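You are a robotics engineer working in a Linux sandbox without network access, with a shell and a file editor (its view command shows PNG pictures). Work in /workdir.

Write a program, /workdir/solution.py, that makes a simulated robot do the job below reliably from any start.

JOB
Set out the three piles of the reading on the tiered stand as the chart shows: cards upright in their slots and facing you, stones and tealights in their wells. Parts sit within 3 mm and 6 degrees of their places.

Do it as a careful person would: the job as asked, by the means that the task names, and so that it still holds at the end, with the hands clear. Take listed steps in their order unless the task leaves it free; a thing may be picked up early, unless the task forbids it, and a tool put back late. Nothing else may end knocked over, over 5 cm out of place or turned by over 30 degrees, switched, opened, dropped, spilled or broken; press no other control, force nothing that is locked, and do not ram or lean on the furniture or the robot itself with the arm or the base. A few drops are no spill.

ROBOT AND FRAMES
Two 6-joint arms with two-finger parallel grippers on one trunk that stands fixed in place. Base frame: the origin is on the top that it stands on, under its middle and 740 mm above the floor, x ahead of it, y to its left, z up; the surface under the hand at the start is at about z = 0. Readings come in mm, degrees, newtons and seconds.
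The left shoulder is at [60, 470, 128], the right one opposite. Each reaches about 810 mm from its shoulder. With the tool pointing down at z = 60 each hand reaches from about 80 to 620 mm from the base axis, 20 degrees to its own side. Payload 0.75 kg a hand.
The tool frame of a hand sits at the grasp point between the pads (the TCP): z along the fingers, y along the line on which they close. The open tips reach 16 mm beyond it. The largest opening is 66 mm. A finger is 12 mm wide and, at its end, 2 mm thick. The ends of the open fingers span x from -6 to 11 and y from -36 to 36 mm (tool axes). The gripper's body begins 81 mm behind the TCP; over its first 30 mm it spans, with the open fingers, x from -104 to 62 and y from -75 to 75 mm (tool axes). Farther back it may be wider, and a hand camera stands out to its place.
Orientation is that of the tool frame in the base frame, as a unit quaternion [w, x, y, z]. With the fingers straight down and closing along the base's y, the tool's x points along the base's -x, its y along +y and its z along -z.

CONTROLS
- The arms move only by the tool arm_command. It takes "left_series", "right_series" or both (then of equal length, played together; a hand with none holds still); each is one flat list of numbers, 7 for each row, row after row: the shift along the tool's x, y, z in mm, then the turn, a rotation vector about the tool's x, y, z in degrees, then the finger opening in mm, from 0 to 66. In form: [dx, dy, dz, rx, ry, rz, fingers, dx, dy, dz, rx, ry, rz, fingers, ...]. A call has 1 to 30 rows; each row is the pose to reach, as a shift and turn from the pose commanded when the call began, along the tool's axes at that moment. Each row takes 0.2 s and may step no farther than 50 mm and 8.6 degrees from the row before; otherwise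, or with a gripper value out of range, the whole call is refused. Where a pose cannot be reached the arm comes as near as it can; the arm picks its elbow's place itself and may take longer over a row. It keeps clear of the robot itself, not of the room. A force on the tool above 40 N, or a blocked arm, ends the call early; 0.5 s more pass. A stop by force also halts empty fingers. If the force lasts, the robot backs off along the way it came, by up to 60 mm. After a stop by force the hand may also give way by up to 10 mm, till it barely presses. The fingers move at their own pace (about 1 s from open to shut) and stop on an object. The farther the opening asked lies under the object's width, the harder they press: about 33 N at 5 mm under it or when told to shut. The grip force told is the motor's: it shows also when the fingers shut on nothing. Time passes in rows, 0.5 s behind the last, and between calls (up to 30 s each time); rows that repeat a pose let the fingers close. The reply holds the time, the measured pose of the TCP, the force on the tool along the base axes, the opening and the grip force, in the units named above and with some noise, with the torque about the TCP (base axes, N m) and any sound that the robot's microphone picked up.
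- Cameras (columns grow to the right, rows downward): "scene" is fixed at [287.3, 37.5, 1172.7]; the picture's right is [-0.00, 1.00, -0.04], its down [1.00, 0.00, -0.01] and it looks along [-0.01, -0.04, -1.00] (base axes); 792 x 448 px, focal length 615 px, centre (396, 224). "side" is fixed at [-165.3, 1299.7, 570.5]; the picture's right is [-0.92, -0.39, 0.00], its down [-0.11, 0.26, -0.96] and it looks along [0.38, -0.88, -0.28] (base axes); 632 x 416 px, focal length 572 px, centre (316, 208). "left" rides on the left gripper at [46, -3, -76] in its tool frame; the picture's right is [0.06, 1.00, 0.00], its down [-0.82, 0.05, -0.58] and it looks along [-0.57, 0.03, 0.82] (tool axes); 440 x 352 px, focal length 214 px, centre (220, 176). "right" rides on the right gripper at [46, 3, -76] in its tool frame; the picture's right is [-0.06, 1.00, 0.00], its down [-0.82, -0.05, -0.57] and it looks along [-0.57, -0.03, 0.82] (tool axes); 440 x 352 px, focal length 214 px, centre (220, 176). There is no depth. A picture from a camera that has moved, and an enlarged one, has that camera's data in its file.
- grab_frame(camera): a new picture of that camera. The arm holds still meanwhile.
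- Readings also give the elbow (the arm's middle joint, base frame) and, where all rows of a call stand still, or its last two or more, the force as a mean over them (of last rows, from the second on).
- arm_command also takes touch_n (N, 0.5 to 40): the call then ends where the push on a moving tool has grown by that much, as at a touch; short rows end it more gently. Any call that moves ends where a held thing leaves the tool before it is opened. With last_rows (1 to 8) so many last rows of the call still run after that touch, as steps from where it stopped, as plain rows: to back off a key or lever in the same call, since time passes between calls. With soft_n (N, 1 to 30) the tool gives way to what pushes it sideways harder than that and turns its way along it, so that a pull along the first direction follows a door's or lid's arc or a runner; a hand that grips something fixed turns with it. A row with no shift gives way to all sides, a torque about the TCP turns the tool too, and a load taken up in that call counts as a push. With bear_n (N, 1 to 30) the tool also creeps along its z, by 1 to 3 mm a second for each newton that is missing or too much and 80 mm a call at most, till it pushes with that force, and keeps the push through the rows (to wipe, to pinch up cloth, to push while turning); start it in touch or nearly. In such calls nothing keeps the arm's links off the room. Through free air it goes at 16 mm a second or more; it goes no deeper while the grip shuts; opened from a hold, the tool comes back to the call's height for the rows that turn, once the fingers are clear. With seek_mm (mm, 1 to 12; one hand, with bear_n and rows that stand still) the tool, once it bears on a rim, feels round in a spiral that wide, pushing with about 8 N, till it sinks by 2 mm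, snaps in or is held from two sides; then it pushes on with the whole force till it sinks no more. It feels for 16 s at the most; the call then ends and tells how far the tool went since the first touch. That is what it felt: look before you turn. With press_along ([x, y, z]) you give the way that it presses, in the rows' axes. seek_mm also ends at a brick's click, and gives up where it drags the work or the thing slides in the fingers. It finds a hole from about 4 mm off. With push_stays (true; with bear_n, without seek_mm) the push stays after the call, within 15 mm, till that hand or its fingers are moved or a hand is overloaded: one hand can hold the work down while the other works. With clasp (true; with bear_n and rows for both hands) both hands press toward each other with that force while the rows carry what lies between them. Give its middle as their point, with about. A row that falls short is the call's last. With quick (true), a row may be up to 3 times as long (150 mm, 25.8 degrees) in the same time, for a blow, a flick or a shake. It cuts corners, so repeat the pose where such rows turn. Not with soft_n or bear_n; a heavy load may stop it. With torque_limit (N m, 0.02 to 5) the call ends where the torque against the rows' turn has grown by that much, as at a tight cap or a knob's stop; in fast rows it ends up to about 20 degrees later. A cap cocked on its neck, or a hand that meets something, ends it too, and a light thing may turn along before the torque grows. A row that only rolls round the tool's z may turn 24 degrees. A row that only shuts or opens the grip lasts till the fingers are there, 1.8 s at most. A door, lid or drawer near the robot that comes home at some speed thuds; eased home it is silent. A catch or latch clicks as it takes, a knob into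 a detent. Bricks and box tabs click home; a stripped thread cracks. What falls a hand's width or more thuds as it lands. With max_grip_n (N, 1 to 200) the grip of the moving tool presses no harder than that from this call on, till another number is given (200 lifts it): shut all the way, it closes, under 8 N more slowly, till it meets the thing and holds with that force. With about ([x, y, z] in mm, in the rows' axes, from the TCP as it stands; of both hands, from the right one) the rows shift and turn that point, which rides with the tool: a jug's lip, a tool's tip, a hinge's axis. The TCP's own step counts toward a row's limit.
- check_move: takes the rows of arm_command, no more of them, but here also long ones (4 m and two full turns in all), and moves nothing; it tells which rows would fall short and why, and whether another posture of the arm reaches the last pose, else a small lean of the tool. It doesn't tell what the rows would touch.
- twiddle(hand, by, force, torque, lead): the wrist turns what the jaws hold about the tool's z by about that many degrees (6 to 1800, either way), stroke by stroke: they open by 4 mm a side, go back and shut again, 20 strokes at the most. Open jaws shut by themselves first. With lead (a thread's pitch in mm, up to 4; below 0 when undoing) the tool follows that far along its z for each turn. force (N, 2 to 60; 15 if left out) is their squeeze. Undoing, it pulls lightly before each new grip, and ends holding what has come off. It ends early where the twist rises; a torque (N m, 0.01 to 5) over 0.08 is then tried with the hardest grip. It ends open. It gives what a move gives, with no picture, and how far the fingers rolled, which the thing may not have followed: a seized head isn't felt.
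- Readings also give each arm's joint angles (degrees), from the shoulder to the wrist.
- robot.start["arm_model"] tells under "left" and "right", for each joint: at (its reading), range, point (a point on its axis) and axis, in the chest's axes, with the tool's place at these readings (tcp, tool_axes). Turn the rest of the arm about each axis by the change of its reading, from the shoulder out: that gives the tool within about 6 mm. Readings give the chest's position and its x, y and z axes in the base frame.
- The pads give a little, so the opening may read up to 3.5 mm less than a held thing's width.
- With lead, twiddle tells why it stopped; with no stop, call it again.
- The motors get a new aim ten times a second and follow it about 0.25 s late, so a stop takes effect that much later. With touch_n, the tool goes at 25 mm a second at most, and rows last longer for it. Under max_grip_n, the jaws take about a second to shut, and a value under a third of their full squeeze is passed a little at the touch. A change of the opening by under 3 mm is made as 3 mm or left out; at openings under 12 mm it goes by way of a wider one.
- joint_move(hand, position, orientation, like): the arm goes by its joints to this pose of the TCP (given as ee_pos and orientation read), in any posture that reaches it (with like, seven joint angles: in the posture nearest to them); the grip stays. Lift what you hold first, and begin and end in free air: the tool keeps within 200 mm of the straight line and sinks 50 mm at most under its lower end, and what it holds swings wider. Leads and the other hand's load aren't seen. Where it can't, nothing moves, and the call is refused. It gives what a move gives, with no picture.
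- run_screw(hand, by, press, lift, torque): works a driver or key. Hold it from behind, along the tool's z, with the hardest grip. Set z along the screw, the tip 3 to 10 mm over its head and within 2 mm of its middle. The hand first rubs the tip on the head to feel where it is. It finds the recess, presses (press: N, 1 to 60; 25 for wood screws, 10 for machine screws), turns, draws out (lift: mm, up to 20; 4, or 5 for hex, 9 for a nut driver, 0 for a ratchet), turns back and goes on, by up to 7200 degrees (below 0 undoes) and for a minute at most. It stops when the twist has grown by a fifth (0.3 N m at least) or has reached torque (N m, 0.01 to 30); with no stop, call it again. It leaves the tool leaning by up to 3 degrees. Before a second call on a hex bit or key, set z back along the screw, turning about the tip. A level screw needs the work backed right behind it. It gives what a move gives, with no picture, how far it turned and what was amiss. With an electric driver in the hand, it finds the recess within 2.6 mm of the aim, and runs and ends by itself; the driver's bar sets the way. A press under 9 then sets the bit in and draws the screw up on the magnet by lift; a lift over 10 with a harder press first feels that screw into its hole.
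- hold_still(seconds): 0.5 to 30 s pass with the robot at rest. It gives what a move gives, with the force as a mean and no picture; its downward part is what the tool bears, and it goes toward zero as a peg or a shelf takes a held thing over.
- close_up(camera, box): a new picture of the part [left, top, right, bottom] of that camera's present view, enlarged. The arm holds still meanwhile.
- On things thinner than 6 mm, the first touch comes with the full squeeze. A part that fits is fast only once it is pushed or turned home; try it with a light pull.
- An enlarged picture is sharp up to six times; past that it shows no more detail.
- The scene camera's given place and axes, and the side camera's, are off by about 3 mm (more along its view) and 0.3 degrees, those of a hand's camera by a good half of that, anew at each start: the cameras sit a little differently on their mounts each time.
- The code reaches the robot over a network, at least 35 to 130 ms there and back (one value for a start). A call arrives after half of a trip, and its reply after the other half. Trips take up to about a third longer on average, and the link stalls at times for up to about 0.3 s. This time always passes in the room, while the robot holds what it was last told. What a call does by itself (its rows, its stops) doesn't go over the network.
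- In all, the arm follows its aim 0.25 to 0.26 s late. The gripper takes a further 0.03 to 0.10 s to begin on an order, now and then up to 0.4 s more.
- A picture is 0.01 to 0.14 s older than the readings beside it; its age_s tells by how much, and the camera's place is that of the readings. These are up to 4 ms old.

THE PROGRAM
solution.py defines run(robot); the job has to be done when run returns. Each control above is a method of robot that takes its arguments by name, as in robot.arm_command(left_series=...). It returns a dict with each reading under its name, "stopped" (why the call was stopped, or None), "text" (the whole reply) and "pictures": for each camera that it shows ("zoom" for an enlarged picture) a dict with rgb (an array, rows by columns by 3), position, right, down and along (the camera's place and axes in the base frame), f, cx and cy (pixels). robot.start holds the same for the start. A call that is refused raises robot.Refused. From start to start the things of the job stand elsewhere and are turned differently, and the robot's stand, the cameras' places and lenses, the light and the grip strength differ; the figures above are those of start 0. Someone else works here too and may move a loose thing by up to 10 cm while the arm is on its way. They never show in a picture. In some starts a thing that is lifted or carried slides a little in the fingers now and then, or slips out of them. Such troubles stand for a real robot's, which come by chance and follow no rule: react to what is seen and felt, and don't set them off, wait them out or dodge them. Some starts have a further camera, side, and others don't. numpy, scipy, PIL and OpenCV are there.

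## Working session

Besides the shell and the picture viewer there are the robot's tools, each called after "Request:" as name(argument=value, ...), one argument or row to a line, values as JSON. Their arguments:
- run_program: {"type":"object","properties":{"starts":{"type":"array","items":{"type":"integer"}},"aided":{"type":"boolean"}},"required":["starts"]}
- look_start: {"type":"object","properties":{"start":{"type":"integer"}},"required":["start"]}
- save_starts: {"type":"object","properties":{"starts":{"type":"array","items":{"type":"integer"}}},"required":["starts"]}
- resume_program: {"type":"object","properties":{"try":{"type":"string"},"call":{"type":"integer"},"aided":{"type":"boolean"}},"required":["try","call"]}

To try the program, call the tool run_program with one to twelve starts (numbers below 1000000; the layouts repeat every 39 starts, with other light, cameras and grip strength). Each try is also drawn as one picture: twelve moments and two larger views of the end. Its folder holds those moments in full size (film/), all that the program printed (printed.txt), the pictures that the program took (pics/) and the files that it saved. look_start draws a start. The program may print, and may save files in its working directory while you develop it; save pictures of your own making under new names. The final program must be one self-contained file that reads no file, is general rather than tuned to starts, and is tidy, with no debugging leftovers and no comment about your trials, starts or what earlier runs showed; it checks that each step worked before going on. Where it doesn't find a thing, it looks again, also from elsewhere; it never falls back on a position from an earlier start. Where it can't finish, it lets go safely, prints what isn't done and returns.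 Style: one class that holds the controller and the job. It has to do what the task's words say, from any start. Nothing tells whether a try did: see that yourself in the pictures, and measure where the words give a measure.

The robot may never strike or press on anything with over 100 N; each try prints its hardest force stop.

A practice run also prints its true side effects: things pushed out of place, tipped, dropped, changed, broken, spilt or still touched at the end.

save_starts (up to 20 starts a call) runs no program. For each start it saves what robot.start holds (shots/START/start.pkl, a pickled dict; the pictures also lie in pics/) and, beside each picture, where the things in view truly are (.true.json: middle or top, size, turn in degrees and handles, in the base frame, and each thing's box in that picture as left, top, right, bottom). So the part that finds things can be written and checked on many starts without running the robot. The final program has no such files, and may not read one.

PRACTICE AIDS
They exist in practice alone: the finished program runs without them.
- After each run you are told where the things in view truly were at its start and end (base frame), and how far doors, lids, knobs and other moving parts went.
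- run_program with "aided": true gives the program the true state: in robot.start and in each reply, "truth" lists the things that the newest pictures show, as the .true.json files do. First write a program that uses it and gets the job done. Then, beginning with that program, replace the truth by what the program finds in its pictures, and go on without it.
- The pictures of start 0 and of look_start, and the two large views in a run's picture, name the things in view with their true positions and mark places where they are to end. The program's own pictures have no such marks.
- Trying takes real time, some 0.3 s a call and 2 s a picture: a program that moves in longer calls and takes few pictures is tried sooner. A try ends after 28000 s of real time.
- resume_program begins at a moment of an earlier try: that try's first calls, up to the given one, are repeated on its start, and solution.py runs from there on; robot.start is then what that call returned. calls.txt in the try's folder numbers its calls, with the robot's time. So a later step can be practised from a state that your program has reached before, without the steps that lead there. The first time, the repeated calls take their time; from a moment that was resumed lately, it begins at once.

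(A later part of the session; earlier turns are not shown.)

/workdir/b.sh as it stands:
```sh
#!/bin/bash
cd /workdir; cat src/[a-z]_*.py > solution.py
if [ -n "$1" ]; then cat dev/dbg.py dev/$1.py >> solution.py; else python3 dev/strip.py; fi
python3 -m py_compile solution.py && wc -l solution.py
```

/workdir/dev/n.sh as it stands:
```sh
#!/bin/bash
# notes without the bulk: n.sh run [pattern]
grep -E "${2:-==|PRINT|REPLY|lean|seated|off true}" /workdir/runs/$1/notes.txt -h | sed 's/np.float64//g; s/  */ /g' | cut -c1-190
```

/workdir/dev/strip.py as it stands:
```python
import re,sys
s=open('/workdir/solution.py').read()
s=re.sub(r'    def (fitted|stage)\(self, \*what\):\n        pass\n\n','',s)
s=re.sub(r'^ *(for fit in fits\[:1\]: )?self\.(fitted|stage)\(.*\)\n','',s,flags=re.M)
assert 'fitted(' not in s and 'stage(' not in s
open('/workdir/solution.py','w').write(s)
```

View /workdir/runs/032_start1001/film.png

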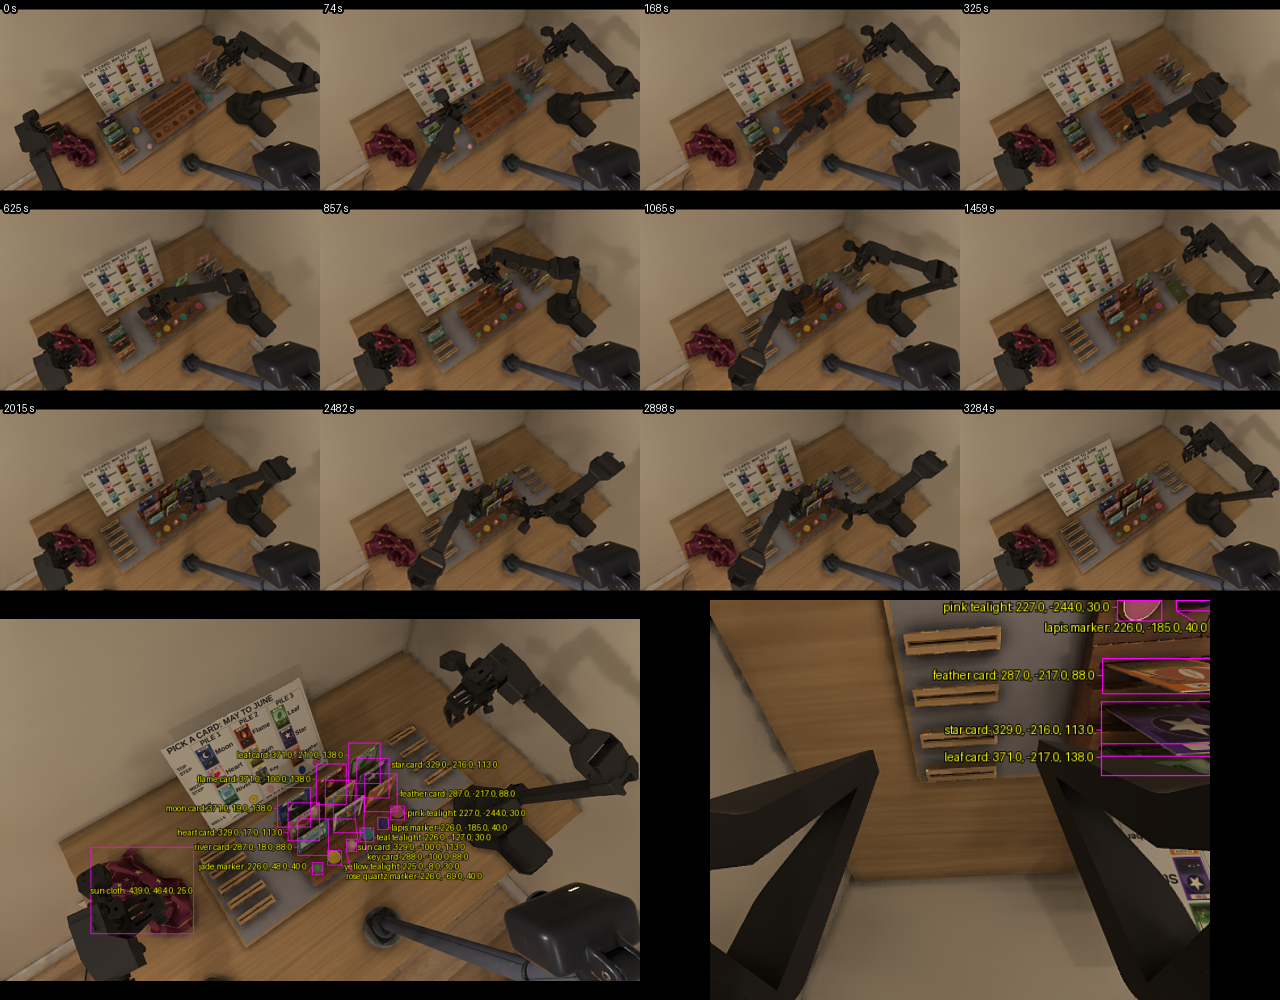

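```bash
cd /workdir; grep -n -i "block\|stop" runs/032_start1001/calls.txt | head; ls runs/032_start1001/pics | wc -l; ls runs/032_start1001/pics | tail -3; ./b.sh full
```

```text
794
996_right.png
998_right.json
998_right.png
2589 solution.py
```

Request:
run_program(
  starts=[1001,1002,1007,1008],
  aided=true,
)

```text
start 1001: the program ran to its end; ended at 1474 s after 876 calls; force stops 0; side effects: none; picture: runs/033_start1001/film.png
truly, at the start (base frame, mm): moon card middle [312.0, -445.0, 82.0], turned -90.0 degrees; flame card middle [282.0, 245.0, 82.0], turned -90.0 degrees; leaf card middle [382.0, 245.0, 82.0], turned -90.0 degrees; heart card middle [432.0, -445.0, 82.0], turned -90.0 degrees; sun card middle [252.0, -445.0, 82.0], turned -90.0 degrees; star card middle [432.0, 245.0, 82.0], turned -90.0 degrees; river card middle [332.0, 245.0, 82.0], turned -90.0 degrees; key card middle [372.0, -445.0, 82.0], turned -90.0 degrees; feather card middle [232.0, 245.0, 82.0], turned -90.0 degrees; jade marker middle [304.0, -325.0, 30.0], turned -78.0 degrees; yellow tealight middle [323.0, 137.0, 17.0], turned 90.0 degrees; rose quartz marker middle [203.0, 125.0, 30.0], turned -33.0 degrees; teal tealight middle [243.0, -337.0, 17.0], turned 90.0 degrees; lapis marker middle [446.0, -72.0, 30.0], turned 137.0 degrees; pink tealight middle [465.0, -255.0, 14.0], turned -75.0 degrees; sun cloth middle [439.0, 464.0, 25.0], its own corners [[325.0, 479.0, 54.0], [368.0, 430.0, 1.0], [598.0, 445.0, 15.0], [463.0, 606.0, 12.0]], 31% lying open
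truly, at the end (base frame, mm): moon card middle [371.0, 18.0, 138.0], turned -90.0 degrees; flame card middle [371.0, -101.0, 138.0], turned -90.0 degrees; leaf card middle [371.0, -218.0, 138.0], turned -90.0 degrees; heart card middle [329.0, 19.0, 113.0], turned -90.0 degrees; sun card middle [329.0, -100.0, 113.0], turned -90.0 degrees; star card middle [329.0, -218.0, 113.0], turned -90.0 degrees; river card middle [287.0, 19.0, 88.0], turned -90.0 degrees; key card middle [287.0, -100.0, 88.0], turned -90.0 degrees; feather card middle [287.0, -218.0, 88.0], turned -90.0 degrees; jade marker middle [226.0, 48.0, 40.0], turned -18.0 degrees; yellow tealight middle [226.0, -10.0, 30.0], turned 77.0 degrees; rose quartz marker middle [226.0, -70.0, 40.0], turned -45.0 degrees; teal tealight middle [226.0, -126.0, 30.0], turned 92.0 degrees; lapis marker middle [225.0, -187.0, 40.0], turned 107.0 degrees; pink tealight middle [226.0, -244.0, 30.0], turned -14.0 degrees; sun cloth middle [439.0, 464.0, 25.0], its own corners [[325.0, 479.0, 54.0], [368.0, 430.0, 1.0], [598.0, 445.0, 15.0], [463.0, 606.0, 12.0]], 31% lying open
calls 876 pics 186 t 1474 real 1329 cpu 45

start 1002: the program ran to its end; ended at 1353 s after 788 calls; force stops 0; side effects: none; picture: runs/033_start1002/film.png
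truly, at the start (base frame, mm): moon card middle [312.0, -345.0, 82.0], turned -90.0 degrees; flame card middle [282.0, 345.0, 82.0], turned -90.0 degrees; leaf card middle [382.0, 345.0, 82.0], turned -90.0 degrees; heart card middle [432.0, -345.0, 82.0], turned -90.0 degrees; sun card middle [252.0, -345.0, 82.0], turned -90.0 degrees; star card middle [432.0, 345.0, 82.0], turned -90.0 degrees; river card middle [332.0, 345.0, 82.0], turned -90.0 degrees; key card middle [372.0, -345.0, 82.0], turned -90.0 degrees; feather card middle [232.0, 345.0, 82.0], turned -90.0 degrees; jade marker middle [347.0, -242.0, 30.0], turned 135.0 degrees; yellow tealight middle [304.0, 226.0, 17.0], turned -54.0 degrees; rose quartz marker middle [381.0, 261.0, 30.0], turned -86.0 degrees; teal tealight middle [243.0, -237.0, 17.0], turned 90.0 degrees; lapis marker middle [430.0, 259.0, 30.0], turned 82.0 degrees; pink tealight middle [403.0, -237.0, 17.0], turned 90.0 degrees; tiered stand middle [291.0, 0.0, 46.0], turned -90.0 degrees
truly, at the end (base frame, mm): moon card middle [371.0, 119.0, 138.0], turned -90.0 degrees; flame card middle [371.0, 1.0, 138.0], turned -90.0 degrees; leaf card middle [371.0, -118.0, 138.0], turned -90.0 degrees; heart card middle [329.0, 118.0, 113.0], turned -90.0 degrees; sun card middle [329.0, -1.0, 113.0], turned -90.0 degrees; star card middle [329.0, -118.0, 113.0], turned -90.0 degrees; river card middle [287.0, 119.0, 88.0], turned -90.0 degrees; key card middle [287.0, 1.0, 88.0], turned -90.0 degrees; feather card middle [287.0, -119.0, 88.0], turned -90.0 degrees; jade marker middle [226.0, 150.0, 40.0], turned -162.0 degrees; yellow tealight middle [226.0, 90.0, 30.0], turned -44.0 degrees; rose quartz marker middle [226.0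, 30.0, 40.0], turned -162.0 degrees; teal tealight middle [226.0, -26.0, 30.0], turned 121.0 degrees; lapis marker middle [227.0, -87.0, 40.0], turned -56.0 degrees; pink tealight middle [227.0, -144.0, 30.0], turned 76.0 degrees; sun cloth middle [439.0, 564.0, 25.0], its own corners [[325.0, 579.0, 54.0], [368.0, 530.0, 1.0], [598.0, 545.0, 15.0], [463.0, 706.0, 12.0]], 31% lying open
calls 788 pics 170 t 1353 real 1224 cpu 45

start 1007: the program ran to its end; ended at 1684 s after 1032 calls; force stops 0; side effects: none; picture: runs/033_start1007/film.png
truly, at the start (base frame, mm): moon card middle [312.0, -345.0, 82.0], turned -90.0 degrees; flame card middle [282.0, 345.0, 82.0], turned -90.0 degrees; leaf card middle [382.0, 345.0, 82.0], turned -90.0 degrees; heart card middle [432.0, -345.0, 82.0], turned -90.0 degrees; sun card middle [252.0, -345.0, 82.0], turned -90.0 degrees; star card middle [432.0, 345.0, 82.0], turned -90.0 degrees; river card middle [332.0, 345.0, 82.0], turned -90.0 degrees; key card middle [372.0, -345.0, 82.0], turned -90.0 degrees; feather card middle [232.0, 345.0, 82.0], turned -90.0 degrees; jade marker middle [398.0, -259.0, 30.0], turned -35.0 degrees; yellow tealight middle [160.0, 221.0, 14.0], turned -80.0 degrees; rose quartz marker middle [270.0, 231.0, 30.0], turned 67.0 degrees; teal tealight middle [276.0, -246.0, 17.0], turned 142.0 degrees; lapis marker middle [436.0, 252.0, 30.0], turned 15.0 degrees; pink tealight middle [462.0, -161.0, 15.0], turned 85.0 degrees; sun cloth middle [439.0, 564.0, 25.0], its own corners [[325.0, 579.0, 54.0], [368.0, 530.0, 1.0], [598.0, 545.0, 15.0], [463.0, 706.0, 12.0]], 31% lying open
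truly, at the end (base frame, mm): moon card middle [371.0, 119.0, 138.0], turned -90.0 degrees; flame card middle [371.0, 1.0, 138.0], turned -90.0 degrees; leaf card middle [371.0, -118.0, 138.0], turned -90.0 degrees; heart card middle [329.0, 118.0, 113.0], turned -90.0 degrees; sun card middle [329.0, 0.0, 113.0], turned -90.0 degrees; star card middle [329.0, -117.0, 113.0], turned -90.0 degrees; river card middle [288.0, 116.0, 88.0], turned -90.0 degrees; key card middle [287.0, 1.0, 88.0], turned -90.0 degrees; feather card middle [287.0, -117.0, 88.0], turned -90.0 degrees; jade marker middle [226.0, 150.0, 40.0], turned 145.0 degrees; yellow tealight middle [226.0, 90.0, 30.0], turned -149.0 degrees; rose quartz marker middle [226.0, 30.0, 40.0], turned 87.0 degrees; teal tealight middle [225.0, -28.0, 30.0], turned 106.0 degrees; lapis marker middle [226.0, -88.0, 40.0], turned 119.0 degrees; pink tealight middle [226.0, -145.0, 30.0], turned -37.0 degrees; sun cloth middle [439.0, 564.0, 25.0], its own corners [[325.0, 579.0, 54.0], [368.0, 530.0, 1.0], [598.0, 545.0, 15.0], [463.0, 706.0, 12.0]], 31% lying open
calls 1032 pics 219 t 1684 real 1537 cpu 50

start 1008: the program ran to its end; ended at 1743 s after 938 calls; force stops 0; side effects: none; picture: runs/033_start1008/film.png
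truly, at the start (base frame, mm): moon card middle [312.0, -345.0, 82.0], turned -90.0 degrees; flame card middle [282.0, 345.0, 82.0], turned -90.0 degrees; leaf card middle [382.0, 345.0, 82.0], turned -90.0 degrees; heart card middle [432.0, -345.0, 82.0], turned -90.0 degrees; sun card middle [252.0, -345.0, 82.0], turned -90.0 degrees; star card middle [432.0, 345.0, 82.0], turned -90.0 degrees; river card middle [332.0, 345.0, 82.0], turned -90.0 degrees; key card middle [372.0, -345.0, 82.0], turned -90.0 degrees; feather card middle [232.0, 345.0, 82.0], turned -90.0 degrees; jade marker middle [324.0, -222.0, 30.0], turned 50.0 degrees; yellow tealight middle [378.0, 243.0, 17.0], turned 74.0 degrees; rose quartz marker middle [185.0, 250.0, 30.0], turned 63.0 degrees; teal tealight middle [243.0, -237.0, 17.0], turned 90.0 degrees; lapis marker middle [510.0, 311.0, 21.0], turned 136.0 degrees; pink tealight middle [443.0, -144.0, 17.0], turned 68.0 degrees; sun cloth middle [439.0, 564.0, 25.0], its own corners [[325.0, 579.0, 54.0], [368.0, 530.0, 1.0], [599.0, 545.0, 15.0], [464.0, 706.0, 12.0]], 31% lying open
truly, at the end (base frame, mm): moon card middle [372.0, 119.0, 138.0], turned -90.0 degrees; flame card middle [371.0, 1.0, 138.0], turned -90.0 degrees; leaf card middle [371.0, -117.0, 138.0], turned -90.0 degrees; heart card middle [329.0, 119.0, 113.0], turned -90.0 degrees; sun card middle [329.0, 1.0, 113.0], turned -90.0 degrees; star card middle [329.0, -118.0, 113.0], turned -90.0 degrees; river card middle [287.0, 117.0, 88.0], turned -90.0 degrees; key card middle [288.0, -1.0, 88.0], turned -90.0 degrees; feather card middle [288.0, -117.0, 88.0], turned -90.0 degrees; jade marker middle [226.0, 150.0, 40.0], turned 21.0 degrees;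 yellow tealight middle [225.0, 90.0, 30.0], turned 98.0 degrees; rose quartz marker middle [226.0, 31.0, 40.0], turned 84.0 degrees; teal tealight middle [226.0, -27.0, 30.0], turned 89.0 degrees; lapis marker middle [226.0, -88.0, 40.0], turned -24.0 degrees; pink tealight middle [226.0, -144.0, 30.0], turned 96.0 degrees; sun cloth middle [439.0, 564.0, 25.0], its own corners [[325.0, 579.0, 54.0], [368.0, 530.0, 1.0], [599.0, 545.0, 15.0], [464.0, 706.0, 12.0]], 31% lying open
calls 938 pics 219 t 1743 real 1494 cpu 56
```

```bash
cd /workdir; ls; cat b.sh; diff -rq src /tmp/src_032 && echo same_src; ls runs | tail -30
```

```text
__pycache__
b.sh
dev
pics
runs
shots
solution.py
src
start0
view
#!/bin/bash
cd /workdir; cat src/[a-z]_*.py > solution.py
if [ -n "$1" ]; then cat dev/dbg.py dev/$1.py >> solution.py; else python3 dev/strip.py; fi
python3 -m py_compile solution.py && wc -l solution.py
same_src
030_start14
030_start22
031_start105
031_start108
031_start112
031_start78
031_start81
031_start83
031_start90
031_start91
031_start93
031_start94
031_start96
031_start98
032_start1001
032_start1002
032_start1003
032_start1004
032_start1005
032_start1006
032_start1007
032_start1008
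032_start1009
032_start1010
032_start1011
032_start1012
033_start1001
033_start1002
033_start1007
033_start1008
```

```bash
cd /workdir; for s in 1001 1002 1007 1008; do echo "== $s"; dev/n.sh 033_start$s "toss|DONE|plan|Trouble|trouble" 2>/dev/null | cut -c1-200 | head -40; done
```

```text
== 1001
[83 t=144 p32] == plan rose quartz marker left 0.0 goal z [0.05, -0.12, -0.99] at [202.8 131.5 30. ] off [-21.6 194.2 -10. ]
[111 t=187 p38] == DONE rose quartz marker [-0.3 -1.1 -0.5] 0.5 true ([-0.3, 0.0, -0.0], 0)
[115 t=196 p40] == plan teal tealight right 0.0 goal z [-0.0, -0.0, -1.0] at [ 243.1 -331.2 16.5] off [ 18.8 -210.6 -13. ]
[139 t=230 p46] == DONE teal tealight [ 0.1 0.5 -0.7] 0.3 true ([-0.3, 0.9, 0.5], 0)
[139 t=230 p46] == plan jade marker right 0.1 goal z [0.0, -0.0, -1.0] at [ 303.6 -319.4 30. ] off [ 78.8 -374.8 -10. ]
[165 t=271 p52] == DONE jade marker [ 0.7 -1. -1. ] 1.3 true ([-0.3, -1.0, -0.0], 0)
[169 t=277 p54] == plan yellow tealight left 0.2 goal z [-0.07, 0.11, -0.99] at [322.7 142.7 16.5] off [ 98.1 145.3 -13. ]
[199 t=321 p60] == DONE yellow tealight [ 0.2 -1.6 -0.2] 0.2 true ([-0.3, -1.2, 0.5], 0)
[203 t=330 p62] == plan lapis marker right 0.1 goal z [0.01, 0.13, -0.99] at [445.9 -65. 30. ] off [221.9 115.6 -10. ]
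[229 t=368 p68] == DONE lapis marker [-0.4 -1. -1.3] 1.1 true ([-1.3, -0.0, 0.0], 0)
[233 t=377 p70] == plan pink tealight right 0.2 goal z [-0.25, 0.0, -0.97] at [ 464.5 -248.2 18.1] off [240.6 -9.7 -11.4]
[258 t=412 p76] == DONE pink tealight [1. 0.4 0.5] 0.6 true ([-0.3, 0.9, 0.5], 0)
[258 t=412 p76] == plan leaf card left 7.4 ('stop', array([286.4, 24.2, 17. ]), array([ 0., -0., 1.])) z [-0.0, -0.17, -0.98] at [379.4 251.5 81.9] off [ 9.7 463.6 -56.1]
[308 t=480 p82] toss 12.0 tip -3.1 w 17.9 lean -0.6 true ([-85.0, 235.9, -50.0], 0)
[310 t=482 p83] == plan leaf card right 0.3 goal z [0.01, 0.17, -0.98] at [285.1 23.3 87.6] off [-84.6 235.3 -50.4]
[343 t=540 p88] toss 12.0 tip -3.5 w 17.9 lean 0.5 true ([-1.0, -0.3, 0.0], 0)
[345 t=542 p89] == DONE leaf card [-0.2 -0.3 0.2] 0.6 true ([-1.0, -0.3, 0.0], 0)
[345 t=542 p89] == plan star card left 7.4 ('stop', array([286.4, 24.4, 17. ]), array([-0., -0., 1.])) z [-0.0, -0.17, -0.98] at [428.4 251.6 82. ] off [100.8 463.3 -31. ]
[378 t=594 p94] toss 12.0 tip -2.6 w 17.9 lean -1.5 true ([-43.0, 237.0, -25.0], 1)
[380 t=597 p95] == plan star card right 0.4 goal z [0.03, 0.17, -0.98] at [284.1 23.7 87.4] off [-43.6 235.7 -25.6]
[415 t=656 p100] toss 12.0 tip -4.3 w 17.9 lean 0.6 true ([0.0, -0.2, 0.0], 0)
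[417 t=658 p101] == DONE star card [-0.1 0.4 -0.4] 0.6 true ([0.0, -0.2, 0.0], 0)
[417 t=658 p101] == plan feather card left 3.9 goal z [0.0, -0.77, -0.64] at [230.8 251.8 81.8] off [-54.8 463.4 -6.2]
[442 t=699 p105] == plan feather card left 4.1 goal z [-0.01, -0.77, -0.64] at [233.1 253.3 80.8] off [-52.5 465. -7.2]
[473 t=743 p110] toss 12.0 tip -3.8 w 18.2 lean -0.7 true ([-0.9, -1.2, 0.0], 1)
[475 t=745 p111] == plan feather card right 0.1 goal z [0.01, 0.0, -1.0] at [ 285.2 -212.9 88.6] off [-0.5 -1.2 0.7]
[507 t=794 p116] toss 12.0 tip -2.7 w 18.2 lean 0.6 true ([0.1, -0.1, 0.0], 0)
[509 t=796 p117] == DONE feather card [ 0. 1.3 -0.4] 0.5 true ([0.1, -0.1, 0.0], 0)
[509 t=796 p117] == plan flame card left 2.8 goal z [-0.0, -0.77, -0.64] at [280.6 251.8 81.8] off [-89.4 345.8 -56.2]
[597 t=897 p128] toss 12.0 tip -3.9 w 17.9 lean -0.5 true ([-0.9, 0.9, -0.0], 1)
[599 t=899 p129] == plan flame card right 0.2 goal z [0.01, 0.17, -0.98] at [368.9 -91.9 138.2] off [-1.1 2.2 0.2]
[630 t=945 p134] toss 12.0 tip -2.0 w 18.2 lean 0.4 true ([-0.9, -1.1, -0.0], 0)
[632 t=947 p135] == DONE flame card [-0.6 -0. -0.5] 0.3 true ([-0.9, -1.1, -0.0], 0)
[632 t=947 p135] == plan moon card right 1.3 goal z [0.01, 0.5, -0.86] at [ 311.9 -438.9 82. ] off [ -58.5 -462.9 -56. ]
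[667 t=1002 p140] toss 12.0 tip -1.2 w 17.6 lean 4.5 true ([4.1, -0.1, -0.0], 4)
[669 t=1003 p141] toss 9.5 tip -1.3 w 18.2 lean 4.6 true ([5.1, -0.1, -0.0], 4)
[671 t=1005 p142] toss 7.0 tip -1.6 w 18.2 lean 0.5 true ([-0.9, -0.1, -0.0], 0)
[673 t=1007 p143] == DONE moon card [-0.8 1.2 -1.1] 0.5 true ([-0.9, -0.1, -0.0], 0)
[673 t=1007 p143] == plan heart card right 0.6 goal z [-0.0, 0.34, -0.94] at [ 432.6 -439.3 82.1] off [ 104.3 -463.4 -30.9]
[720 t=1070 p149] toss 12.0 tip -3.5 w 17.9 lean 3.6 true ([3.0, 0.9, -0.0], 3)
== 1002
[80 t=151 p29] == plan teal tealight right 0.0 goal z [-0.0, 0.0, -1.0] at [ 244.2 -246.5 16.5] off [ 17.4 -209.7 -13. ]
[105 t=188 p35] == DONE teal tealight [ 1.6 1. -0.1] 0.3 true ([-0.3, 0.9, 0.5], 0)
[111 t=208 p37] == plan yellow tealight left 0.0 goal z [-0.0, 0.0, -1.0] at [306.2 215.8 16.5] off [ 79.2 134.6 -13. ]
[134 t=242 p43] == DONE yellow tealight [ 0.6 -0.7 1.3] 0.4 true ([-0.3, -1.1, 0.5], 0)
[139 t=253 p45] == plan jade marker right 1.5 goal z [0.46, -0.19, -0.87] at [ 347.1 -252.3 30. ] off [ 120. -391.3 -10. ]
[172 t=310 p51] == DONE jade marker [0.1 0.8 0.2] 0.7 true ([-0.3, 1.0, 0.0], 0)
[172 t=310 p51] == plan rose quartz marker left 6.8 goal z [0.38, 0.32, -0.87] at [382.7 250.7 30. ] off [155.8 229.6 -10. ]
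[200 t=352 p57] == DONE rose quartz marker [-0.1 -1.5 -0.3] 1.0 true ([-0.3, -1.0, 0.0], 0)
[200 t=352 p57] == plan pink tealight right 0.0 goal z [-0.0, 0.0, -1.0] at [ 403.3 -247.8 16.5] off [176.7 -92.9 -13. ]
[208 t=368 p61] == plan pink tealight right 0.0 goal z [0.0, 0.0, -1.0] at [ 428.1 -265.7 16.5] off [ 201.5 -110.9 -13. ]
[234 t=406 p67] == DONE pink tealight [0.8 1.2 0.8] 0.0 true ([0.7, 0.9, 0.5], 0)
[239 t=419 p69] == plan lapis marker left 0.6 goal z [-0.23, 0.3, -0.92] at [432.1 248.1 30. ] off [205.4 345.1 -10. ]
[275 t=476 p75] == DONE lapis marker [ 2. -0.1 -0.9] 2.1 true ([0.7, -0.0, 0.0], 0)
[275 t=476 p75] == plan leaf card left 3.2 goal z [0.0, -0.77, -0.64] at [384.4 334.7 82.1] off [ 12.1 462.9 -55.9]
[308 t=527 p80] toss 12.0 tip -2.1 w 18.0 lean 0.3 true ([-0.0, 0.0, 0.0], 0)
[310 t=529 p81] == DONE leaf card [-0.3 -0.6 -0.5] 0.1 true ([-0.0, 0.0, 0.0], 0)
[310 t=529 p81] == plan moon card right 3.2 goal z [0.0, 0.77, -0.64] at [ 310.9 -355.8 81.9] off [ -61.9 -463.5 -56.1]
[356 t=593 p87] toss 12.0 tip -4.3 w 18.0 lean 0.6 true ([-0.0, 1.0, -0.0], 0)
[358 t=595 p88] == DONE moon card [0.8 0.6 0.2] 0.6 true ([-0.0, 1.0, -0.0], 0)
[358 t=595 p88] == plan star card left 2.1 goal z [-0.0, -0.64, -0.77] at [434.4 334.5 82.1] off [104.1 462.6 -30.9]
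[393 t=651 p93] toss 12.0 tip -2.9 w 18.0 lean -0.5 true ([-1.0, 0.0, 0.0], 1)
[395 t=653 p94] == plan star card right 0.1 goal z [0.01, 0.0, -1.0] at [ 329.4 -128.1 112.8] off [-1. 0.1 -0.2]
[442 t=719 p100] toss 12.0 tip -3.9 w 18.0 lean 0.3 true ([0.0, 0.0, 0.0], 0)
[444 t=721 p101] == DONE star card [-0.2 -0.3 0. ] 0.3 true ([0.0, 0.0, 0.0], 0)
[444 t=721 p101] == plan heart card right 2.1 goal z [0.01, 0.64, -0.77] at [ 429.8 -356.5 81.9] off [ 99.1 -464.3 -31.1]
[478 t=773 p106] toss 12.0 tip -2.0 w 18.0 lean -1.0 true ([-2.0, 0.0, -0.0], 1)
[480 t=775 p107] == plan heart card left 0.1 goal z [0.02, 0.0, -1.0] at [329.9 108.5 113.3] off [-0.8 0.6 0.3]
[512 t=825 p112] toss 12.0 tip -2.9 w 18.0 lean 0.1 true ([-0.9, -0.2, -0.0], 0)
[514 t=827 p113] == DONE heart card [ 1. -1.9 0.1] 0.1 true ([-0.9, -0.2, -0.0], 0)
[514 t=827 p113] == plan feather card left 1.5 goal z [0.0, -0.5, -0.87] at [234.6 334.9 82. ] off [-53.8 462.7 -6. ]
[561 t=892 p119] toss 12.0 tip -2.3 w 18.0 lean -0.0 true ([-1.0, -1.0, 0.0], 0)
[563 t=894 p120] == DONE feather card [-0.8 -0.8 -0.4] 0.0 true ([-1.0, -1.0, 0.0], 0)
[563 t=894 p120] == plan flame card left 1.0 goal z [0.0, -0.5, -0.87] at [284.6 335. 82. ] off [-88. 345.2 -56. ]
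[610 t=961 p127] toss 12.0 tip -2.3 w 18.0 lean 0.5 true ([0.0, 1.0, 0.0], 0)
[612 t=963 p128] == DONE flame card [ 1.1 -0.3 0.2] 0.4 true ([0.0, 1.0, 0.0], 0)
[612 t=963 p128] == plan sun card right 0.4 goal z [0.0, 0.34, -0.94] at [ 251.3 -355.3 81.9] off [ -79.2 -345.2 -31.1]
[648 t=1017 p133] toss 12.0 tip -3.5 w 18.0 lean 0.4 true ([0.1, -1.0, 0.0], 0)
[650 t=1019 p134] == DONE sun card [-0.3 -1.3 -0.1] 0.3 true ([0.1, -1.0, 0.0], 0)
[650 t=1019 p134] == plan key card right 0.1 goal z [-0.0, 0.17, -0.98] at [ 370.5 -356.2 81.5] off [ 82. -346.1 -6.5]
[683 t=1070 p139] toss 12.0 tip -3.4 w 18.0 lean 0.3 true ([0.1, 2.0, 0.0], 0)
== 1007
[90 t=160 p36] == plan yellow tealight left 0.3 goal z [0.24, -0.01, -0.97] at [161.5 223.5 15.5] off [-64.6 130.8 -14. ]
[118 t=196 p42] == DONE yellow tealight [ 0.8 -0.5 1.9] 0.3 true ([-0.3, -1.1, 0.5], 0)
[122 t=203 p44] == plan rose quartz marker left 0.0 goal z [-0.0, 0.0, -1.0] at [271.5 233. 30. ] off [ 45.5 200.4 -10. ]
[149 t=239 p50] == DONE rose quartz marker [ 1.2 -0.3 -0.5] 1.6 true ([-0.3, -1.0, -0.0], 0)
[154 t=250 p52] == plan teal tealight right 0.0 goal z [-0.0, 0.0, -1.0] at [ 275.9 -245.7 16.5] off [ 50.1 -220.3 -13. ]
[179 t=286 p58] == DONE teal tealight [-0.1 -1.1 -0.9] 0.8 true ([-1.3, -1.0, 0.5], 0)
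[183 t=294 p60] == plan jade marker right 1.8 goal z [-0.22, -0.31, -0.92] at [ 397.6 -258.8 30. ] off [ 171.3 -409.3 -10. ]
[211 t=346 p66] == DONE jade marker [ 1. 1.6 -0.4] 1.8 true ([-0.3, 1.1, -0.0], 0)
[215 t=353 p68] == plan lapis marker left 0.4 goal z [-0.19, 0.18, -0.97] at [437.1 252.7 30. ] off [211.5 338.1 -10. ]
[245 t=401 p74] == DONE lapis marker [ 0.2 -1.4 0.4] 1.4 true ([-0.3, -0.9, -0.0], 0)
[249 t=412 p76] == plan pink tealight right 0.8 goal z [-0.21, 0.0, -0.98] at [ 462.7 -160.8 16.8] off [237.2 -17.4 -12.7]
[275 t=455 p82] == DONE pink tealight [ 0.5 -0.6 0.4] 0.4 true ([-0.3, 0.0, 0.5], 0)
[275 t=455 p82] == plan moon card right 3.4 goal z [0.01, 0.77, -0.64] at [ 311.4 -344.6 82.1] off [ -60.5 -463.7 -55.9]
[307 t=501 p87] toss 12.0 tip -2.8 w 18.0 lean 0.4 true ([-0.0, 1.1, 0.0], 0)
[309 t=503 p88] == DONE moon card [0.8 1. 0.3] 0.4 true ([-0.0, 1.1, 0.0], 0)
[309 t=503 p88] == plan leaf card left 3.2 goal z [-0.0, -0.77, -0.64] at [384.5 346.6 82.1] off [ 13.2 463.5 -55.9]
[340 t=552 p93] toss 12.0 tip -2.5 w 18.0 lean 0.3 true ([-0.0, 0.1, -0.0], 0)
[342 t=554 p94] == DONE leaf card [-0.1 -1.1 -0.2] 0.4 true ([-0.0, 0.1, -0.0], 0)
[342 t=554 p94] == plan heart card right 2.3 goal z [0.01, 0.64, -0.77] at [ 429.4 -344.4 82.1] off [ 99.4 -463.6 -30.9]
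[375 t=606 p99] toss 12.0 tip -3.9 w 18.0 lean -1.3 true ([-2.0, 2.1, 0.0], 2)
[377 t=608 p100] == plan heart card left 0.2 goal z [0.02, -0.0, -1.0] at [328.3 121. 112.9] off [-1.6 1.7 -0.1]
[412 t=658 p105] toss 12.0 tip -1.2 w 18.0 lean 0.4 true ([-1.0, 0.1, 0.0], 0)
[414 t=661 p106] == DONE heart card [ 0.1 -0.9 0.1] 0.3 true ([-1.0, 0.1, 0.0], 0)
[414 t=661 p106] == plan star card left 2.1 goal z [-0.0, -0.64, -0.77] at [434.3 346.4 82. ] off [105. 463.2 -31. ]
[461 t=726 p113] toss 12.0 tip -3.2 w 18.0 lean -1.0 true ([-1.0, -0.9, -0.0], 1)
[463 t=728 p114] == plan star card right 0.2 goal z [0.02, 0.0, -1.0] at [ 327.8 -118.7 112.6] off [-1.5 -1.9 -0.4]
[495 t=776 p119] toss 12.0 tip -2.8 w 18.0 lean 0.5 true ([0.0, 2.2, -0.0], 0)
[497 t=778 p120] == DONE star card [0.7 0.8 0.4] 0.5 true ([0.0, 2.2, -0.0], 0)
[497 t=778 p120] == plan feather card left 1.5 goal z [-0.0, -0.5, -0.87] at [234.2 346.8 81.7] off [-53.1 463.5 -6.3]
[529 t=828 p125] toss 12.0 tip -2.3 w 18.0 lean -0.9 true ([-1.0, 1.1, -0.0], 1)
[531 t=830 p126] == plan feather card right 0.1 goal z [0.02, -0.0, -1.0] at [ 285.8 -116.2 87.9] off [-1.4 0.4 -0.1]
[561 t=878 p131] toss 12.0 tip -3.1 w 18.0 lean 0.6 true ([0.0, 1.1, -0.0], 0)
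[563 t=880 p132] == DONE feather card [0.8 1. 0.2] 0.6 true ([0.0, 1.1, -0.0], 0)
[563 t=880 p132] == plan flame card left 1.0 goal z [-0.0, -0.5, -0.87] at [285. 346.9 82. ] off [-86.6 345.8 -56. ]
[592 t=927 p137] toss 12.0 tip -2.8 w 18.0 lean -1.0 true ([-1.0, 1.1, 0.0], 1)
[594 t=929 p138] == plan flame card left 1.0 goal z [0.01, -0.5, -0.87] at [370.4 0.7 137.9] off [-1.2 -0.4 -0. ]
[621 t=973 p143] toss 12.0 tip -3.4 w 18.0 lean -0.9 true ([-1.0, 1.1, 0.0], 1)
[623 t=975 p144] == plan flame card left 1.0 goal z [0.01, -0.5, -0.87] at [370.5 1.6 138.2] off [-1.1 0.6 0.2]
[661 t=1028 p149] toss 12.0 tip -1.6 w 17.8 lean 0.6 true ([-0.9, 1.1, 0.0], 0)
[663 t=1030 p150] == DONE flame card [0.2 0.8 0.1] 0.4 true ([-0.9, 1.1, 0.0], 0)
== 1008
[91 t=167 p36] == plan rose quartz marker left 0.0 goal z [-0.0, 0.0, -1.0] at [183.3 243.4 30. ] off [-41.2 219.9 -10. ]
[116 t=202 p42] == DONE rose quartz marker [ 0.5 0.7 -0.6] 1.1 true ([-0.3, -0.9, -0.0], 0)
[121 t=212 p44] == plan teal tealight right 0.0 goal z [0.0, 0.0, -1.0] at [ 244.3 -243.9 16.5] off [ 19.4 -209.4 -13. ]
[149 t=250 p50] == DONE teal tealight [ 0.3 0.7 -1.4] 0.1 true ([-0.3, -0.1, 0.5], 0)
[149 t=250 p50] == plan jade marker right 2.1 goal z [-0.1, 0.37, -0.92] at [ 325.9 -227.7 30. ] off [ 102.1 -369.1 -10. ]
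[177 t=297 p56] == DONE jade marker [ 0.3 1.8 -1.2] 1.4 true ([-0.3, 0.9, 0.0], 0)
[181 t=303 p58] == plan yellow tealight left 0.4 goal z [-0.06, 0.12, -0.99] at [377. 237. 16.5] off [152.9 153.4 -13. ]
[192 t=320 p62] == plan yellow tealight left 1.1 goal z [0.01, 0.38, -0.92] at [306.5 254.7 16.5] off [ 82.4 171.1 -13. ]
[218 t=354 p68] == DONE yellow tealight [-0.3 0. 0.6] 0.1 true ([-1.3, -1.2, 0.5], 0)
[223 t=367 p70] == plan pink tealight right 0.0 goal z [-0.0, 0.0, -1.0] at [ 443.2 -150.4 16.5] off [217.7 2. -13. ]
[251 t=404 p76] == DONE pink tealight [0.4 1.4 0.5] 0.3 true ([-0.2, 0.9, 0.5], 0)
[256 t=419 p78] == plan lapis marker left 0.3 goal z [-0.11, -0.23, -0.97] at [509.3 304.2 21. ] off [284.2 398.7 -19. ]
[271 t=445 p82] == plan lapis marker left 16.5 ('stop', array([ 144.9, -123.2, 14.5]), array([-0.7, -0.7, 0. ])) z [-0.23, 0.45, -0.86] at [494.4 330.5 14.5] off [269.2 424.9 -25.5]
[300 t=502 p88] == plan lapis marker right 3.7 goal z [0.51, 0.49, -0.71] at [ 129.2 -135.1 14.5] off [-96. -40.6 -25.5]
[326 t=541 p94] == DONE lapis marker [ 0. -0.8 -0.1] 1.4 true ([-0.3, -1.0, -0.0], 0)
[326 t=541 p94] == plan moon card right 3.6 goal z [0.0, 0.77, -0.64] at [ 313.1 -351.6 82.1] off [ -56.5 -462.9 -55.9]
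[373 t=601 p100] toss 12.0 tip -3.4 w 18.1 lean 0.5 true ([0.0, 0.9, 0.0], 0)
[375 t=603 p101] == DONE moon card [0.4 1.1 0.3] 0.6 true ([0.0, 0.9, 0.0], 0)
[375 t=603 p101] == plan leaf card left 3.2 goal z [0.01, -0.77, -0.64] at [379.3 339.7 81.9] off [ 8.2 464.2 -56.1]
[405 t=652 p106] toss 12.0 tip -3.8 w 18.1 lean 0.7 true ([0.1, 0.9, -0.0], 0)
[407 t=654 p107] == DONE leaf card [0.4 2. 0.7] 0.7 true ([0.1, 0.9, -0.0], 0)
[407 t=654 p107] == plan heart card right 2.4 goal z [0.0, 0.64, -0.77] at [ 433.2 -350.8 82.3] off [ 105.6 -462. -30.7]
[440 t=705 p112] toss 12.0 tip -3.3 w 18.1 lean 0.3 true ([0.1, 0.9, 0.0], 0)
[442 t=707 p113] == DONE heart card [-0.3 1.5 -0.5] 0.3 true ([0.1, 0.9, 0.0], 0)
[442 t=707 p113] == plan star card left 2.2 goal z [0.0, -0.64, -0.77] at [429.3 339.9 81.9] off [100.3 464.8 -31.1]
[477 t=763 p118] toss 12.0 tip -2.1 w 18.1 lean 0.4 true ([-0.9, -0.1, -0.0], 0)
[479 t=765 p119] == DONE star card [0.5 1.1 0.5] 0.4 true ([-0.9, -0.1, -0.0], 0)
[479 t=765 p119] == plan feather card left 1.6 goal z [0.0, -0.5, -0.87] at [229.2 338.2 81.8] off [-57.8 463.3 -6.2]
[509 t=814 p124] toss 12.0 tip -5.0 w 18.1 lean -0.8 true ([-1.9, 0.9, -0.0], 1)
[511 t=816 p125] == plan feather card right 0.1 goal z [0.02, -0.0, -1.0] at [ 285.5 -123.1 88.6] off [-1.5 2. 0.6]
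[543 t=866 p130] toss 12.0 tip -1.8 w 17.9 lean 0.4 true ([0.1, 0.7, -0.0], 0)
[545 t=868 p131] == DONE feather card [ 0.3 2.1 -0.4] 0.4 true ([0.1, 0.7, -0.0], 0)
[545 t=868 p131] == plan flame card left 1.0 goal z [0.01, -0.5, -0.87] at [279.6 339.1 81.8] off [-90.7 345.5 -56.2]
[582 t=924 p136] toss 12.0 tip -2.9 w 18.1 lean -0.4 true ([-0.9, 0.7, -0.0], 1)
[584 t=926 p137] == plan flame card left 0.9 goal z [0.01, -0.5, -0.87] at [370. -4.3 138.8] off [-0.3 2.1 0.8]
[619 t=982 p142] toss 12.0 tip -3.0 w 18.1 lean -0.6 true ([-1.9, -0.6, -0.0], 1)
[621 t=984 p143] == plan flame card left 1.0 goal z [0.02, -0.5, -0.87] at [369.8 -5.4 138.9] off [-0.5 0.7 0.9]
[657 t=1040 p148] toss 12.0 tip -3.8 w 18.1 lean -0.1 true ([-0.9, -1.7, -0.0], 1)
[659 t=1042 p149] == DONE flame card [-0.2 0.6 0.9] 0.3 true ([-0.9, -1.7, -0.0], 1)
[659 t=1042 p149] == plan sun card right 0.5 goal z [0.0, 0.34, -0.94] at [ 253.1 -351. 82.1] off [ -75.2 -344.7 -30.9]
```

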